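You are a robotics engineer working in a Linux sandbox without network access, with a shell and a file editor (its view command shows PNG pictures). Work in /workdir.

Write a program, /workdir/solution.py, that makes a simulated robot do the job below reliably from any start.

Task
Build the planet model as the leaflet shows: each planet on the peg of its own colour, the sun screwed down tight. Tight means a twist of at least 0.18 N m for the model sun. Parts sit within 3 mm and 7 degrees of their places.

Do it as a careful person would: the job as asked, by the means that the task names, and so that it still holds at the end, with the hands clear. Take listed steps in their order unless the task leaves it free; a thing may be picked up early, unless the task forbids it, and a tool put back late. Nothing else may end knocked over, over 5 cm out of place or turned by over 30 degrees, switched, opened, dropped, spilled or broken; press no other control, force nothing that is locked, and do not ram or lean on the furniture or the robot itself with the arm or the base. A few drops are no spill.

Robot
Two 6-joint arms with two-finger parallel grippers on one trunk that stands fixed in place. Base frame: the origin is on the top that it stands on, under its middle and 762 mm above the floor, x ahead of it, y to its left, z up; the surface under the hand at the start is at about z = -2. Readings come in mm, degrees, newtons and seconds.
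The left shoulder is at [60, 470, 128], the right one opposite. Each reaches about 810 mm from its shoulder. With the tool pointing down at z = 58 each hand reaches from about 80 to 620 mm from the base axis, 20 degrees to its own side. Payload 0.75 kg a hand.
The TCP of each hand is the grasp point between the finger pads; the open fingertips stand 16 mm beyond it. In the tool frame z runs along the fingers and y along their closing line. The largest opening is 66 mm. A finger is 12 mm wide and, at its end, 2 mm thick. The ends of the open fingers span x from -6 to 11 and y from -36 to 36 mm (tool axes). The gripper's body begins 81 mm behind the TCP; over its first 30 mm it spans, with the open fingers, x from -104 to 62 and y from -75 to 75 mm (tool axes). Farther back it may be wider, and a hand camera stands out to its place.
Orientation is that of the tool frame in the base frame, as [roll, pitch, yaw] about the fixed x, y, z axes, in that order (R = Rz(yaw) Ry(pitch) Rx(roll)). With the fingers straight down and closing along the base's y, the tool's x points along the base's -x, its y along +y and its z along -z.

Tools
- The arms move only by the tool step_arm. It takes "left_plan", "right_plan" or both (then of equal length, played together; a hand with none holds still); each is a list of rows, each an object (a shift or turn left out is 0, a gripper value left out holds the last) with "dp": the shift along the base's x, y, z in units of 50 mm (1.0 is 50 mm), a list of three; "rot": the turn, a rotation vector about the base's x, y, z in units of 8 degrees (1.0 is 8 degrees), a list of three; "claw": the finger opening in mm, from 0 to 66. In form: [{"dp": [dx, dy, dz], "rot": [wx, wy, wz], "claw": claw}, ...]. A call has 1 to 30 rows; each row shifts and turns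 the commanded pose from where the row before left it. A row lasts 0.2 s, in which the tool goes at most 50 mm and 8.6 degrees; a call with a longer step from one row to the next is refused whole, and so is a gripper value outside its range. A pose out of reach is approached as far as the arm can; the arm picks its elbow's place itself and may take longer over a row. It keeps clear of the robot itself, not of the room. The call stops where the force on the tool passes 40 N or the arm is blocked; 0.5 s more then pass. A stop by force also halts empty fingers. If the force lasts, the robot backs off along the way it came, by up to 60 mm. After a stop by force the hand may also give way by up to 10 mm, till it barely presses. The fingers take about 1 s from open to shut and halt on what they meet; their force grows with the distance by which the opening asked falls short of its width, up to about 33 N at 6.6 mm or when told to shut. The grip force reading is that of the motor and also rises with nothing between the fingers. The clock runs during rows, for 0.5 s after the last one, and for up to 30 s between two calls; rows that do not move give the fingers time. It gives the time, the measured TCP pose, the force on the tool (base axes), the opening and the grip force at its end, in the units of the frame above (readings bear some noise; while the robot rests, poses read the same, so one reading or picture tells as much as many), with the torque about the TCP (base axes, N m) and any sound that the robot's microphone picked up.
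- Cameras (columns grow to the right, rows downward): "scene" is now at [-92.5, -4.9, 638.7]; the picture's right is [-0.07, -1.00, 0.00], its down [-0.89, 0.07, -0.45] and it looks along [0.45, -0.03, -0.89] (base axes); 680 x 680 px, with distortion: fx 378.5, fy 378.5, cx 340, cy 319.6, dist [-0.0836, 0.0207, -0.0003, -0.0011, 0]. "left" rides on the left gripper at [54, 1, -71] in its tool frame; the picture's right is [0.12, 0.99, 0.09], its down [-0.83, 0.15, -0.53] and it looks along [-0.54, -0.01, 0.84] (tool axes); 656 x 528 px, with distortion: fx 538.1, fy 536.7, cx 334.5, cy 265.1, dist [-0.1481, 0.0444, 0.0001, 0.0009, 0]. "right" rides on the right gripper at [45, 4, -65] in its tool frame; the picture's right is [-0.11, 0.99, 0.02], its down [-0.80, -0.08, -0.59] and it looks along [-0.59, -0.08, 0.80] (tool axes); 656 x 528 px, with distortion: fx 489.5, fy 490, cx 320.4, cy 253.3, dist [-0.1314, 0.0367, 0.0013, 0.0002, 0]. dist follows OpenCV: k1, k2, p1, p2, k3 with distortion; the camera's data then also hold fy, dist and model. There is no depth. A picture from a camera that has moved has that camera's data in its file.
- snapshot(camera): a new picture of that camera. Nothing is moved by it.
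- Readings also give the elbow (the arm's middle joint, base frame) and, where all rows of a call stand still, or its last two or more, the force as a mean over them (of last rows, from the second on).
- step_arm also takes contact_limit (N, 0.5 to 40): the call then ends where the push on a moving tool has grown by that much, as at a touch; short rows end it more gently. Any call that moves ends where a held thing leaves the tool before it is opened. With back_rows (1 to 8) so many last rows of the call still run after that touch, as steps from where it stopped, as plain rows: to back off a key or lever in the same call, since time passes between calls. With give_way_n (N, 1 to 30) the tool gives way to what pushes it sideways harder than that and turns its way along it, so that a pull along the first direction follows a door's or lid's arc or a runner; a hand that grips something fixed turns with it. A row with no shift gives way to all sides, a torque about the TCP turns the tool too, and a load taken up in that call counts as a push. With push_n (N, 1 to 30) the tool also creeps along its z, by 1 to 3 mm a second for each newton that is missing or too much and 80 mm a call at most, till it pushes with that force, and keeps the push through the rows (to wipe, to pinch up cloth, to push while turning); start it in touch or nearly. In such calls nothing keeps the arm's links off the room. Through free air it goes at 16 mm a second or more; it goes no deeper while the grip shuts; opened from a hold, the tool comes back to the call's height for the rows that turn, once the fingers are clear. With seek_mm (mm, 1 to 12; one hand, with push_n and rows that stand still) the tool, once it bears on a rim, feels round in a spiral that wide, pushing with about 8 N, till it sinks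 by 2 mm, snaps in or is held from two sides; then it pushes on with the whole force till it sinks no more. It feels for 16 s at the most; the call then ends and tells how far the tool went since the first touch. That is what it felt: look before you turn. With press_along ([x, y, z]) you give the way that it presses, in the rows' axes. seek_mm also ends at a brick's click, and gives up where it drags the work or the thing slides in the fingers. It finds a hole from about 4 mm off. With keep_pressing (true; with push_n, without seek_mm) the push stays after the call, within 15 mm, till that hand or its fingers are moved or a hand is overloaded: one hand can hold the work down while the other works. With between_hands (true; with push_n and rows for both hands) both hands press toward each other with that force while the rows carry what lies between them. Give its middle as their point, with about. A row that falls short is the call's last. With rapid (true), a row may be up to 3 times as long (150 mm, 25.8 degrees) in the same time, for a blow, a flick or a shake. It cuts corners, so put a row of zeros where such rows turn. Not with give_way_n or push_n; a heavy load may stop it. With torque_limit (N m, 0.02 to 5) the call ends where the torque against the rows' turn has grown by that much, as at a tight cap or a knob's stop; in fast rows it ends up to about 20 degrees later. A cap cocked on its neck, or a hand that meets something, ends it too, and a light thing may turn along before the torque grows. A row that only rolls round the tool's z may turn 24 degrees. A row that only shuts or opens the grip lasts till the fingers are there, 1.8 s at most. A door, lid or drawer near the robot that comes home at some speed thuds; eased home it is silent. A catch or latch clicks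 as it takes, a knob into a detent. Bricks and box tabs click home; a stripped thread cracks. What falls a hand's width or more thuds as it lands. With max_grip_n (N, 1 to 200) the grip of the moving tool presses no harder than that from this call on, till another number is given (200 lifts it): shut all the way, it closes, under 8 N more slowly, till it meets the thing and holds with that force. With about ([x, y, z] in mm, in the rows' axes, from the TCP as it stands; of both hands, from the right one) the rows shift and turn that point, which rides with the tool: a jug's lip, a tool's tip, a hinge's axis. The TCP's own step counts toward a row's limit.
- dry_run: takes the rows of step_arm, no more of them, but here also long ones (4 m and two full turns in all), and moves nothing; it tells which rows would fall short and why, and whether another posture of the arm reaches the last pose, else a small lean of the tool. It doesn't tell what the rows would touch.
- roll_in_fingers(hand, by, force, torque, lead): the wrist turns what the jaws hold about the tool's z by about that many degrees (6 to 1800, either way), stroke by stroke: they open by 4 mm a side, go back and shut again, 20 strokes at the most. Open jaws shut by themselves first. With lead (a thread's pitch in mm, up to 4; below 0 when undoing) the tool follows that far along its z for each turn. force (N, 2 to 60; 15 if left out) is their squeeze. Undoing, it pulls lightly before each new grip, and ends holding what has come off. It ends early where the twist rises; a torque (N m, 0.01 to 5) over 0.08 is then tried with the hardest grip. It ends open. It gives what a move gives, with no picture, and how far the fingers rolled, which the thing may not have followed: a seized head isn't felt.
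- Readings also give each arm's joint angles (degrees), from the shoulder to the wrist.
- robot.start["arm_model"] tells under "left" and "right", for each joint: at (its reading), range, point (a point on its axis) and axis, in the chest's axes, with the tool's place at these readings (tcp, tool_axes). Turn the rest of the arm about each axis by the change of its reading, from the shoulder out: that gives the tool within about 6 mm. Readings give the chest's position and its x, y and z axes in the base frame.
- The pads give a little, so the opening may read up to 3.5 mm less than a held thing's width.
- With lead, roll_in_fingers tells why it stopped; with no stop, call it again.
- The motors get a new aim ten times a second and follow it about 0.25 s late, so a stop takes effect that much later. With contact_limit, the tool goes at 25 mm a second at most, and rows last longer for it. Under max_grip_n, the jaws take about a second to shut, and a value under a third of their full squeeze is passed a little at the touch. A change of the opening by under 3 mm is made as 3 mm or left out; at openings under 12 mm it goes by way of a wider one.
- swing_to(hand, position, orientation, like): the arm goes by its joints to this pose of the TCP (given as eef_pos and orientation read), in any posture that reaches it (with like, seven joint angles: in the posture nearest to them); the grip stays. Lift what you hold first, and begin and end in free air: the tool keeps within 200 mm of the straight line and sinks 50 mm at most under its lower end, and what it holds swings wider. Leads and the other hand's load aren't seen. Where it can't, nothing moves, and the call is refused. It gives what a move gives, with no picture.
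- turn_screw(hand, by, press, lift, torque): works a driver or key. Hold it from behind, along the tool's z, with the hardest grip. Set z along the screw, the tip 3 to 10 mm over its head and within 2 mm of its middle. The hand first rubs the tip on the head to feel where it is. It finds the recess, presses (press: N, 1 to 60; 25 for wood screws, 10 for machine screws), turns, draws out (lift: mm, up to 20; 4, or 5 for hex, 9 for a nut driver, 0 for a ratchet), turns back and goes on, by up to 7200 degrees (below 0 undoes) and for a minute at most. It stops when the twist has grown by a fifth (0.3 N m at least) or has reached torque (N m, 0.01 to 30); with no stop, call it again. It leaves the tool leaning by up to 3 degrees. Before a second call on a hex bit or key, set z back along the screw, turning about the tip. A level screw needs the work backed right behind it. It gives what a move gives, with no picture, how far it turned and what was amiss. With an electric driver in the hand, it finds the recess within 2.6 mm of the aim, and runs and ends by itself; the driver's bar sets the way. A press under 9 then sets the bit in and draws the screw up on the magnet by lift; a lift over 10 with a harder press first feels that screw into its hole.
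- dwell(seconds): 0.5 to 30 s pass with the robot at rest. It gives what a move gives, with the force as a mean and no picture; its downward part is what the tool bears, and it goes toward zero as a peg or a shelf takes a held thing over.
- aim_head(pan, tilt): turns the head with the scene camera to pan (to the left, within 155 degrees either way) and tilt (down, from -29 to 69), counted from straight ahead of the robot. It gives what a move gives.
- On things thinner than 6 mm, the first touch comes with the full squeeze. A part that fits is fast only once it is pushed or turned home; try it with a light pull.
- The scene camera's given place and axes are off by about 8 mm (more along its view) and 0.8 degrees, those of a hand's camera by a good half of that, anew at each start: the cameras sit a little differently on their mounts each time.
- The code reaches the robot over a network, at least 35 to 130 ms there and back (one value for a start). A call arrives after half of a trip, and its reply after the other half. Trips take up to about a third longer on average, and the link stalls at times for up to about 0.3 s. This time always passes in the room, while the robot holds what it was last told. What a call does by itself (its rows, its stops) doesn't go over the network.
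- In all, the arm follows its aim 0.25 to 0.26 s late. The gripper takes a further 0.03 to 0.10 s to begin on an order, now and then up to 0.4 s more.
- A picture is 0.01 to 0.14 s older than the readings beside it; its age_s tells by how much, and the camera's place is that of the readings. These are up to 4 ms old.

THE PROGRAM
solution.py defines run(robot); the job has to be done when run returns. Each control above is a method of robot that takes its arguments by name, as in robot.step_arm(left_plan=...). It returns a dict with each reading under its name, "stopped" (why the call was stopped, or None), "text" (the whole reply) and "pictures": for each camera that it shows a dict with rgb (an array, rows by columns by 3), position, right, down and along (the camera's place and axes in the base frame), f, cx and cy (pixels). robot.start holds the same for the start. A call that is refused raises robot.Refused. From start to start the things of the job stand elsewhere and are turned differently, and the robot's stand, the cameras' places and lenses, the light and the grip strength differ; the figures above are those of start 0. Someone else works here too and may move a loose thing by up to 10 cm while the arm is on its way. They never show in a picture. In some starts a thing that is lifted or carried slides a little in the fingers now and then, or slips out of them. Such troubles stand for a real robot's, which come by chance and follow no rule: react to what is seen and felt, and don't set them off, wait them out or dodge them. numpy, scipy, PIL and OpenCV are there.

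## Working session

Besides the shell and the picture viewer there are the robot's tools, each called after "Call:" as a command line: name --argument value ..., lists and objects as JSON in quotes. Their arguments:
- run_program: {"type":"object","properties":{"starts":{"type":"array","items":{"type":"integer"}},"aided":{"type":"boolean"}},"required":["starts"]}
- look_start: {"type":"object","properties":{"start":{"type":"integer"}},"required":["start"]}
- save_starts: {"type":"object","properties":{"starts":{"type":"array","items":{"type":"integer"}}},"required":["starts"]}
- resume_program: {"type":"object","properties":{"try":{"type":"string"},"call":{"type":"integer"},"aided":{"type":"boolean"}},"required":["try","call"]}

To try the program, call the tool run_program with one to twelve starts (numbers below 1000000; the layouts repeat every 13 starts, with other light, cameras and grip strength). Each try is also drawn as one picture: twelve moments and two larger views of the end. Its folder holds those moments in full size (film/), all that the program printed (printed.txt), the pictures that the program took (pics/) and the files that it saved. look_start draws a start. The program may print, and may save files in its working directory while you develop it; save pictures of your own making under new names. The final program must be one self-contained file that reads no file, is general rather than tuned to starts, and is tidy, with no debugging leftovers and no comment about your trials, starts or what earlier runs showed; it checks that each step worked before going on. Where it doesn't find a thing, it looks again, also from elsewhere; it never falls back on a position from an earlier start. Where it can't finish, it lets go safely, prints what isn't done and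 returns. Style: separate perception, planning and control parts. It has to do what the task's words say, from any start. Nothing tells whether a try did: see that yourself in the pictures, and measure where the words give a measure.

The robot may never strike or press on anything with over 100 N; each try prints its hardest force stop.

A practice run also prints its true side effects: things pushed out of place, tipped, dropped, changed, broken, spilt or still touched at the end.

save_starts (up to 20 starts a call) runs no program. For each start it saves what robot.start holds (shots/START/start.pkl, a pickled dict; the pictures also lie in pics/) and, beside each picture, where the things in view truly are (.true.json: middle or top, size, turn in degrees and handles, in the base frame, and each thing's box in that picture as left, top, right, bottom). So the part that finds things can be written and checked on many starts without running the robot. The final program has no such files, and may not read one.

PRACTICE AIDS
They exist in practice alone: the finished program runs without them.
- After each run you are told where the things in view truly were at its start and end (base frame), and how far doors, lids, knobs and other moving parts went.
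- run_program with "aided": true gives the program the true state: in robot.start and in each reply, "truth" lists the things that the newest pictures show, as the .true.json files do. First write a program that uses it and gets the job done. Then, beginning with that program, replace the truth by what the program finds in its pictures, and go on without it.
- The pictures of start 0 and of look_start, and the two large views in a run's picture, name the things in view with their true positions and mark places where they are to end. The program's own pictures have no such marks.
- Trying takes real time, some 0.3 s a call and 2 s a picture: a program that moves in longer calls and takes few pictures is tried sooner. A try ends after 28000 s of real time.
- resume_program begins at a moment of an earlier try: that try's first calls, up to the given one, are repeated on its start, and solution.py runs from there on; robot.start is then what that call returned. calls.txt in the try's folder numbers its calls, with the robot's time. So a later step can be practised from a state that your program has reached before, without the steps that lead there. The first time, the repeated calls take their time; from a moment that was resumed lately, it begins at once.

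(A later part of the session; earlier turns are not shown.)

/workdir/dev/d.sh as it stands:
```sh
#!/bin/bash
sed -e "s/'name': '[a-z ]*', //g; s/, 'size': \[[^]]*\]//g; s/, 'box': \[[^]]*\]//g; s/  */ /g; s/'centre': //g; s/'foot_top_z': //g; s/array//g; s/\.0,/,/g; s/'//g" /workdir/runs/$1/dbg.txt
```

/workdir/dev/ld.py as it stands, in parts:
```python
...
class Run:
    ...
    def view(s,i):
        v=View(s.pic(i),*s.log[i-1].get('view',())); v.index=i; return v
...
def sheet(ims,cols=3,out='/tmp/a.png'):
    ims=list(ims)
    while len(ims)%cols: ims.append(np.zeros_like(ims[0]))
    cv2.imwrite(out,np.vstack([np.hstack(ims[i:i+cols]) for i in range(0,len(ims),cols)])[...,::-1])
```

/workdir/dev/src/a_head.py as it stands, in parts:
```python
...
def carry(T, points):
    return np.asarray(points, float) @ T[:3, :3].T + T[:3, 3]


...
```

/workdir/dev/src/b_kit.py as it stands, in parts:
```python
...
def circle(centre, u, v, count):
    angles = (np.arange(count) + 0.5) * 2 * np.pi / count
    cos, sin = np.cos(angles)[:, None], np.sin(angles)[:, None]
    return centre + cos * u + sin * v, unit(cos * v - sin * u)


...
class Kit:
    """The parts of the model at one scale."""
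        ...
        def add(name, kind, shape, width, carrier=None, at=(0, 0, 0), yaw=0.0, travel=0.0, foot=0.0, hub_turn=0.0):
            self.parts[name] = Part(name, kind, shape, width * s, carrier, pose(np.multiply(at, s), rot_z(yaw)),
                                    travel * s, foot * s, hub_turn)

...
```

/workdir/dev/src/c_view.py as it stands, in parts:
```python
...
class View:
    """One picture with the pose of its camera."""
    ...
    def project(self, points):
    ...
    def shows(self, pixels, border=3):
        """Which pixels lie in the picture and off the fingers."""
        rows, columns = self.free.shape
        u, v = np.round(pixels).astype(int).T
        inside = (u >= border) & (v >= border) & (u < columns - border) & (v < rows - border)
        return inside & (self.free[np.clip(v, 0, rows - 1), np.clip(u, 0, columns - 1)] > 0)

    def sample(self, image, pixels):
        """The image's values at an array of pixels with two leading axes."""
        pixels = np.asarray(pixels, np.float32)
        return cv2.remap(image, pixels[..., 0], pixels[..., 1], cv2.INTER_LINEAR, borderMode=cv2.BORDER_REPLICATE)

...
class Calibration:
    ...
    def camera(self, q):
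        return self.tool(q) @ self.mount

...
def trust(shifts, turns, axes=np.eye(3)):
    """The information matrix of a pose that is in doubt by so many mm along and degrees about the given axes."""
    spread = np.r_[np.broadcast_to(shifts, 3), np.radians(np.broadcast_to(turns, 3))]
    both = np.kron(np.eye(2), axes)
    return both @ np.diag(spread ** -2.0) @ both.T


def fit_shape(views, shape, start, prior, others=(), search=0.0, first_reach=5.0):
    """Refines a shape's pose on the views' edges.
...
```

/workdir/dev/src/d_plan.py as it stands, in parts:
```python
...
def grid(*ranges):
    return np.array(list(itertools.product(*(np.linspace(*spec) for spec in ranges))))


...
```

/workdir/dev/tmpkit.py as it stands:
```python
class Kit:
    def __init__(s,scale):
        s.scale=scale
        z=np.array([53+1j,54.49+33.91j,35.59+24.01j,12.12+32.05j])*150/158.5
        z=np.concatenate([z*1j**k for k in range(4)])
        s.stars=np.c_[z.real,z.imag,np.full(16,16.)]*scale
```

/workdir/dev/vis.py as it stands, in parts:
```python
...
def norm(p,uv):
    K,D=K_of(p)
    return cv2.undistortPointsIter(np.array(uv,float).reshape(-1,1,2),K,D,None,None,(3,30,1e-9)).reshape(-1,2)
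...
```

```bash
cd /workdir; bash dev/d.sh 011_start20 | cut -c1-230 | tail -60 | head -40; cat runs/011_start20/printed.txt | tail -5; cat runs/011_start32/calls.txt | tail -5; bash dev/d.sh 011_start32 | grep -E "=====|ROBOT" | cut -c1-200
```

```text
[288] at [ 283.16 -368.73 30.69] yaw 122.0 tilt [0.22 0.35] {[284, -373, 23.0], yaw: 122, tilt: 0, [2, 44.0]}
[289] settle [ 0.73 -0.67 0.72]
[290] settle [-0.73 0.42 -1.18]
[291] gripped 35.3 31.8 37.04985854520541 [ 0.03 -0.9 -0.99]
[293] fit held saturn [ 1.24 -1.15 -0.3 -0.35 2.65 -0.06] 0.79 119 [0.08 0.12 0.09 0.26 0.23 2.98]
[293] held [ 4.38 -0.32 3.62] [-28.81 -2.42] opening 35.3 tilt 2.4 true 2
[295] model None
[295] fit held saturn [ 0.14 -0.06 0.11 0.14 1.68 -0.03] 0.72 126 [0.08 0.1 0.07 0.21 0.19 2.99]
[295] held [ 4.32 -0.48 3.53] [-29.39 -3.95] opening 34.6 tilt 1.5 true 2
[295] fit carrier orange [-0.03 0.15 0.05 0.01 0.01 0.52] 0.03 105 [0.29 0.26 0.36 0.29 0.29 0.43]
[295] where [-4.87 17.97 40.66] [-1.11 -1.12] -13.4 [-0.4 -2.4 -0.1]
[297] model None
[297] fit held saturn [ 0.09 0.05 -0.07 0.08 0.08 0. ] 0.71 126 [0.08 0.09 0.07 0.2 0.19 2.99]
[297] held [ 4.28 -0.53 3.64] [-29.36 -4.05] opening 34.6 tilt 0.4 true 3
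[297] fit carrier orange [-0.04 0.02 0.01 0.01 0.01 -0.26] 0.01 97 [0.3 0.3 0.38 0.29 0.29 0.43]
[297] where [-0.26 -0.06 15.25] [-0.26 -0.36] -13.2 [-0.9 -3.6 0.5]
[297] settle [-0.23 0.14 -0.29]
[298] down to 4 [-0.17 -1.08 4.84] [-0.04 0.2 ] -13.4 [ 0.5 -0.7 1.1]
[299] down to 0 [ 0.83 -0.58 0.61] [-0.05 0.18] -12.9 [0.1 0.9 0.8]
[300] pressed [ 0.52 -0.63 -3.97] [-0.05 0.19] -13.1 [0.7 0.3 1.7]
[301] model None
[301] fit held saturn [-0.26 -0.26 0.15 -0.35 0.33 -0.02] 0.66 107 [0.15 0.18 0.09 0.43 0.36 2.99]
[301] held [ 4.5 -0.44 3.32] [-29.76 -4.16] opening 34.6 tilt 0.2 true 3
[301] fit carrier orange [-0.12 0.08 -0.02 -0.01 0. -0.03] 0.04 57 [0.31 0.31 0.35 0.29 0.29 0.47]
[301] where [ 0.38 -0.02 -3.8 ] [-0.04 -0.29] -13.0 [0.7 0.3 1.7]
[302] opened [ 0.38 0.12 -4.25] [-0. -0.34] -13.0 [-0.4 -1. 0.8]
[305] model None
[305] fit placed saturn [-1.39 2.21 2.98 -0.1 0.12 -0. ] 0.07 168 [0.24 0.34 0.42 0.92 1. 1.99]
[305] RESULT saturn [ 2.55 -0.6 2.98] yaw -0.0 tilt [-0.02 -0.16] {[279, 63, 15.0], yaw: 88, tilt: 112, [-14, 43.0]} {[228, -38, 38.0], yaw: 139, tilt: 0, [-3, 79.0]}
[305] ===== uranus 547.6
[305] plan uranus [ 2.1 0. 135. 28. 1.5 0.7]
[307] fit loose uranus [-4.3 6.14 3.71 -0.01 -0. -0. ] 0.97 125 [0.32 0.05 0.33 0.24 0.27 0.3 ]
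[309] fit loose uranus [-0.01 -0.53 -0.45 0.05 -0.05 0. ] 0.99 127 [0.21 0.05 0.18 0.21 0.26 0.3 ]
[309] at [ 394.68 -265.39 29.95] yaw 123.0 tilt [-0.06 -0.04] {[399, -271, 22.0], yaw: 123, tilt: 0, [2, 41.0]}
[310] settle [-0.36 0. -1.04]
[311] settle [ 0.15 -0.27 0.29]
[312] gripped 25.8 31.8 27.68779751496533 [-0.31 0.32 -0.21]
[314] fit held uranus [ 0.57 0.52 -0.35 -0.62 0.54 0.01] 0.97 89 [0.16 0.06 0.09 0.22 0.4 2.98]
[314] held [ 3.52 -0.11 3.36] [-27.35 0.53] opening 25.8 tilt 0.7 true 1
[315] ROBOT step_arm [heard: thud, stopped in row 10 (right hand): the held thing left the tool; the commanded pose is now the measured one]
    ~~~~~~~~~^^^^^^^^^^^^^^^^^^^^^^^^^^^^^^
  File "solution.py", line 916, in move
    raise Trouble(f'the {self.side} hand was stopped: {self.reply["stopped"]}')
<run_path>.Trouble: the right hand was stopped: stopped in row 10 (right hand): the held thing left the tool; the commanded pose is now the measured one

355 609.6 s step_arm
356 611.1 s step_arm
357 612.9 s step_arm
358 612.9 s snapshot
359 615.8 s step_arm
[81] ===== white 115.7
[103] ===== orange 142.2
[125] ===== pink 169.0
[148] ===== purple 197.9
[171] ===== sun 47.7
[189] ROBOT roll_in_fingers [fingers rolled: 690.0, strokes: 5]
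[191] ROBOT roll_in_fingers [fingers rolled: 697.0, strokes: 6]
[197] ===== mercury 393.8
[218] ===== venus 421.2
[239] ===== earth 450.7
[262] ===== mars 481.6
[284] ===== jupiter 510.8
[305] ===== saturn 538.0
[326] ===== uranus 567.0
[347] ===== neptune 595.8
[359] ROBOT step_arm [heard: thud, stopped in row 11 (right hand): the held thing left the tool; the commanded pose is now the measured one]
```

View /workdir/runs/011_start32/film.png

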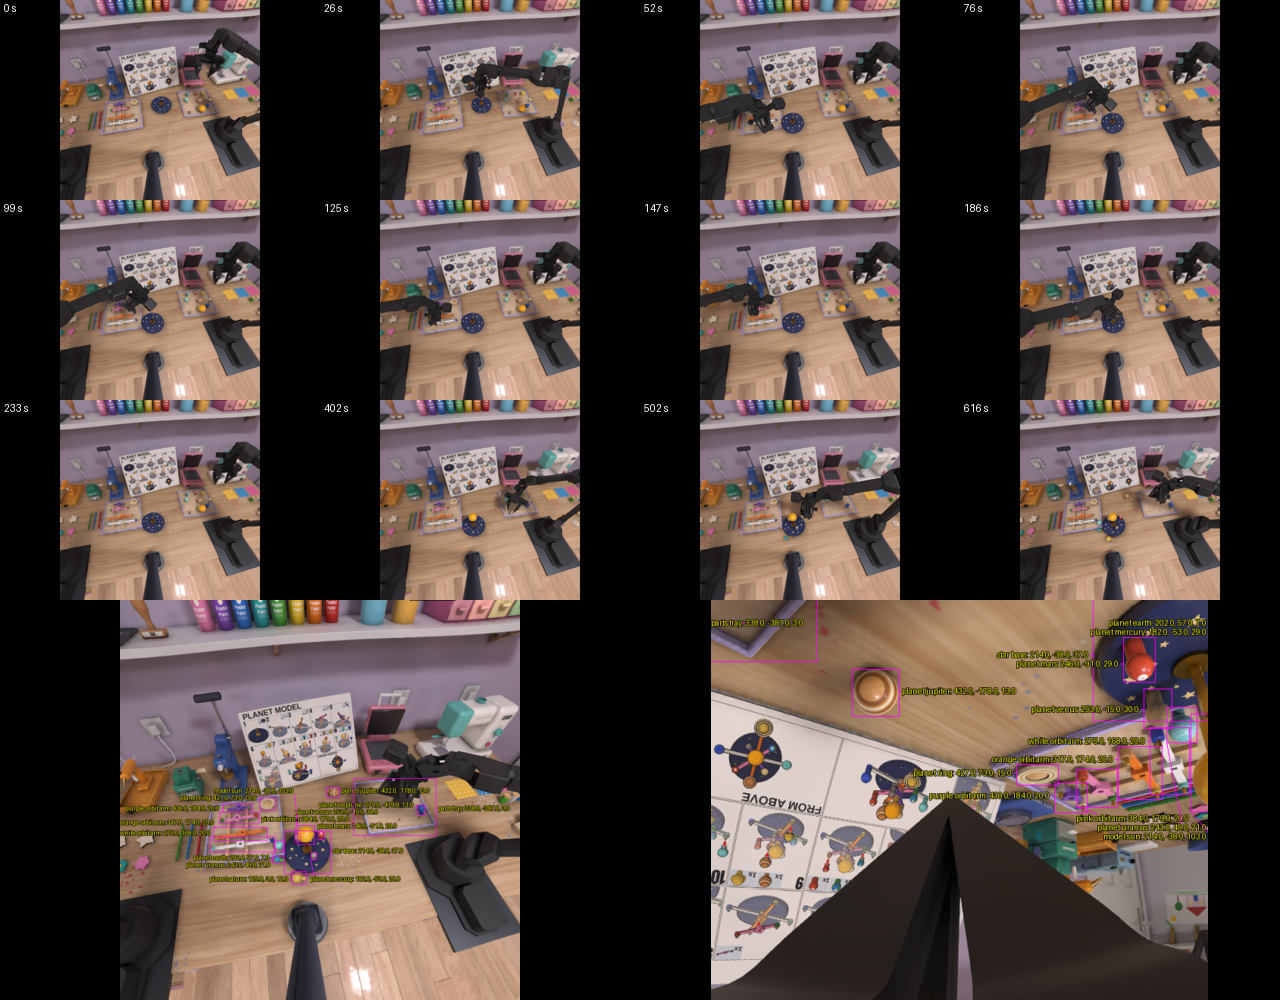

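```bash
cd /workdir; cat > /tmp/s.py <<'E'
exec(open('/workdir/dev/ld.py').read())
import collections
def chroma(rgb):
    l=np.log(np.asarray(rgb,float)+12); return np.stack([l[...,0]-l[...,1],l[...,2]-l[...,1],l.mean(-1)],-1)
D=collections.defaultdict(list)
for n in ('009_start7','011_start16','011_start20','011_start27','011_start32'):
    r=Run(n); seen=set()
    if n=='011_start16': print(r.start['arm_model']['right']['range'])
    for i,what,name,s,T,st in r.notes.get('fits',[]):
        if what!='loose' or name in seen: continue
        seen.add(name); v=r.view(i); p=Kit(s).parts[name]
        f=fit_shape([v],p.shape,T,trust(1,1))
        if f.support<0.6: continue
        if p.kind=='arm': P=carry(T,[(x,0,6) for x in np.r_[-32:-18,18:32]]+[(8*np.cos(a),8*np.sin(a),12) for a in range(20)])
        elif p.kind=='ring': P=carry(T,[(22*np.cos(a),22*np.sin(a),6) for a in range(20)])
        else:
            g=grid((-1,1,9),(-1,1,9)); g=g[np.linalg.norm(g,axis=1)<=1]*0.8*p.shape[0].radius
            P=T[:3,3]+g@v.camera[:3,:2].T
        px=v.project(P); px=px[v.shows(px)]
        c=np.median(chroma(v.sample(v.rgb,px[None])[0]),0); bg=np.median(chroma(v.rgb[v.free>0]),0)
        D[name].append(np.r_[c,bg,c-bg])
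for k,v in D.items(): print(k); print(np.array(v))
E
python /tmp/s.py
```

```text
[[-175.0, 175.0], [-104.0, 70.0], [0.0, 0.0], [2.0, 178.0], [-175.0, 175.0], [-105.0, 126.0], [-175.0, 175.0]]
orange
[[ 0.46 -0.79  4.74  0.07 -0.22  4.92  0.39 -0.58 -0.17]
 [ 0.61 -0.46  4.89  0.13 -0.06  5.07  0.48 -0.4  -0.18]
 [ 0.64 -0.63  4.68  0.15 -0.09  4.93  0.49 -0.54 -0.25]]
pink
[[ 0.41  0.18  5.16  0.06 -0.22  4.98  0.34  0.4   0.18]
 [ 0.49  0.45  5.2   0.12 -0.07  5.05  0.37  0.52  0.15]
 [ 0.54  0.42  5.1   0.13 -0.09  4.98  0.41  0.51  0.13]]
purple
[[ 0.08  0.26  5.21  0.05 -0.19  4.85  0.03  0.45  0.36]
 [ 0.08  0.39  5.28  0.1   0.    4.87 -0.02  0.39  0.4 ]
 [ 0.13  0.43  5.12  0.11 -0.06  4.87  0.02  0.49  0.25]]
sun
[[ 0.26 -0.81  4.63  0.06 -0.12  4.99  0.2  -0.68 -0.35]
 [ 0.33 -0.95  4.51  0.13 -0.2   4.94  0.19 -0.75 -0.44]
 [ 0.22 -0.93  4.39  0.04 -0.11  4.86  0.18 -0.81 -0.47]
 [ 0.36 -1.32  4.81  0.27 -0.25  4.98  0.1  -1.07 -0.17]]
mercury
[[ 0.    0.01  5.03  0.05 -0.13  4.93 -0.05  0.14  0.1 ]
 [ 0.05  0.    4.99  0.1  -0.18  5.28 -0.06  0.18 -0.29]
 [-0.04  0.04  4.77  0.02 -0.11  4.84 -0.06  0.15 -0.07]
 [ 0.19 -0.06  4.86  0.24 -0.21  5.19 -0.05  0.15 -0.33]]
venus
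[[ 0.08 -0.19  4.9   0.05 -0.13  4.88  0.03 -0.06  0.01]
 [ 0.1  -0.31  4.99  0.12 -0.22  5.12 -0.02 -0.09 -0.13]
 [ 0.02 -0.21  4.76  0.02 -0.12  4.82  0.01 -0.09 -0.06]
 [ 0.26 -0.33  4.8   0.27 -0.23  4.78 -0.   -0.1   0.02]]
earth
[[-0.45  0.35  4.61  0.04 -0.12  5.03 -0.49  0.48 -0.42]
 [-0.55  0.42  4.92  0.09 -0.18  5.13 -0.64  0.6  -0.21]
 [-0.58  0.44  4.48  0.01 -0.1   4.79 -0.59  0.54 -0.32]
 [-0.43  0.27  4.77  0.24 -0.2   4.92 -0.67  0.47 -0.15]]
mars
[[ 0.65 -0.27  4.73  0.04 -0.09  5.15  0.61 -0.18 -0.42]
 [ 0.73 -0.39  4.45  0.09 -0.16  5.01  0.64 -0.23 -0.56]
 [ 0.67 -0.29  4.41 -0.01 -0.08  4.92  0.67 -0.21 -0.51]
 [ 0.96 -0.27  4.56  0.26 -0.21  4.9   0.7  -0.06 -0.33]]
jupiter
[[ 0.21 -0.27  4.95  0.03 -0.11  5.19  0.19 -0.17 -0.25]
 [ 0.3  -0.33  4.78  0.1  -0.18  5.12  0.2  -0.15 -0.34]
 [ 0.21 -0.3   4.76 -0.01 -0.09  5.    0.21 -0.21 -0.25]
 [ 0.41 -0.38  4.65  0.24 -0.21  4.96  0.17 -0.17 -0.32]]
saturn
[[ 0.06 -0.53  4.97  0.04 -0.13  5.29  0.03 -0.4  -0.31]
 [ 0.14 -0.65  5.17  0.11 -0.21  5.14  0.03 -0.45  0.03]
 [ 0.03 -0.58  4.87  0.01 -0.11  5.06  0.02 -0.47 -0.18]
 [ 0.27 -0.7   4.81  0.27 -0.22  4.85  0.01 -0.48 -0.04]]
uranus
[[-0.39  0.08  5.25  0.04 -0.11  5.05 -0.43  0.19  0.2 ]
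 [-0.35 -0.01  5.07  0.1  -0.04  4.86 -0.45  0.04  0.21]
 [-0.48  0.09  4.98  0.02 -0.1   4.87 -0.5   0.18  0.1 ]
 [-0.23 -0.02  5.22  0.24 -0.22  5.04 -0.46  0.2   0.18]]
neptune
[[-0.26  0.66  4.72  0.04 -0.13  5.15 -0.3   0.78 -0.43]
 [-0.22  0.63  4.6   0.09 -0.18  5.15 -0.31  0.81 -0.55]
 [-0.1   0.53  4.47  0.26 -0.22  5.08 -0.36  0.75 -0.61]]
white
[[ 0.    0.12  5.48  0.13 -0.05  5.04 -0.13  0.17  0.43]
 [ 0.01  0.08  5.34  0.16 -0.09  4.98 -0.14  0.17  0.37]]
ring
[[ 0.09 -0.08  5.31  0.15 -0.11  5.08 -0.05  0.03  0.22]]
```

```bash
cd /workdir; grep -h -o '"name": "[a-z ]*"' shots/*/pics/*.true.json | sort | uniq -c; python - <<'E'
import json,glob
for n in range(13):
    S={}
    for f in glob.glob(f'/workdir/shots/{n}/pics/*.true.json'):
        d=json.load(open(f)); d=d if isinstance(d,list) else d.get('things',d)
        for t in d: S[t['name']]=t
    print(n,round(S['white orbit arm']['size'][0]/213,3),[(k,t['centre'],t['size'],t['yaw']) for k,t in S.items() if 'tray' in k])
E
cat > /tmp/s.py <<'E'
exec(open('/workdir/dev/ld.py').read())
ims=[]
for n in range(12):
    s=pickle.load(open(f'/workdir/shots/{n}/start.pkl','rb')); v=View(s['pictures']['scene'])
    X,Y=np.meshgrid(np.arange(580,-100,-2.2),np.arange(520,-620,-2.2),indexing='ij')
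    px=v.project(np.c_[X.ravel(),Y.ravel(),np.full(X.size,10)]).reshape(*X.shape,2)
    im=v.sample(v.rgb,px); cv2.circle(im,(int((520+25)/2.2),int((580-225)/2.2)),int(111/2.2),(0,255,0)); ims.append(im)
sheet(ims,3)
E
python /tmp/s.py
```

```text
      9 "name": "crank sharpener crank"
      9 "name": "crank sharpener"
     39 "name": "model sun"
     39 "name": "orange orbit arm"
     12 "name": "parts tray"
     39 "name": "pink orbit arm"
     39 "name": "planet earth"
     39 "name": "planet jupiter"
     39 "name": "planet mars"
     39 "name": "planet mercury"
     39 "name": "planet neptune"
     39 "name": "planet ring"
     39 "name": "planet saturn"
     39 "name": "planet uranus"
     39 "name": "planet venus"
     39 "name": "purple orbit arm"
     39 "name": "star base"
     39 "name": "white orbit arm"
      9 "name": "wooden star"
0 0.986 []
1 0.967 []
2 0.958 [('parts tray', [313.0, -356.0, -1.0], [240.0, 230.0, 12.0], -90.0)]
3 0.962 []
4 0.981 []
5 0.944 [('parts tray', [304.0, -395.0, -1.0], [236.0, 226.0, 12.0], -86.0)]
6 0.986 []
7 1.0 [('parts tray', [291.0, 227.0, 7.0], [254.0, 244.0, 20.0], -80.0)]
8 0.967 []
9 0.977 []
10 0.948 []
11 0.972 []
12 0.953 [('parts tray', [335.0, 212.0, 7.0], [266.0, 255.0, 18.0], -89.0)]
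```

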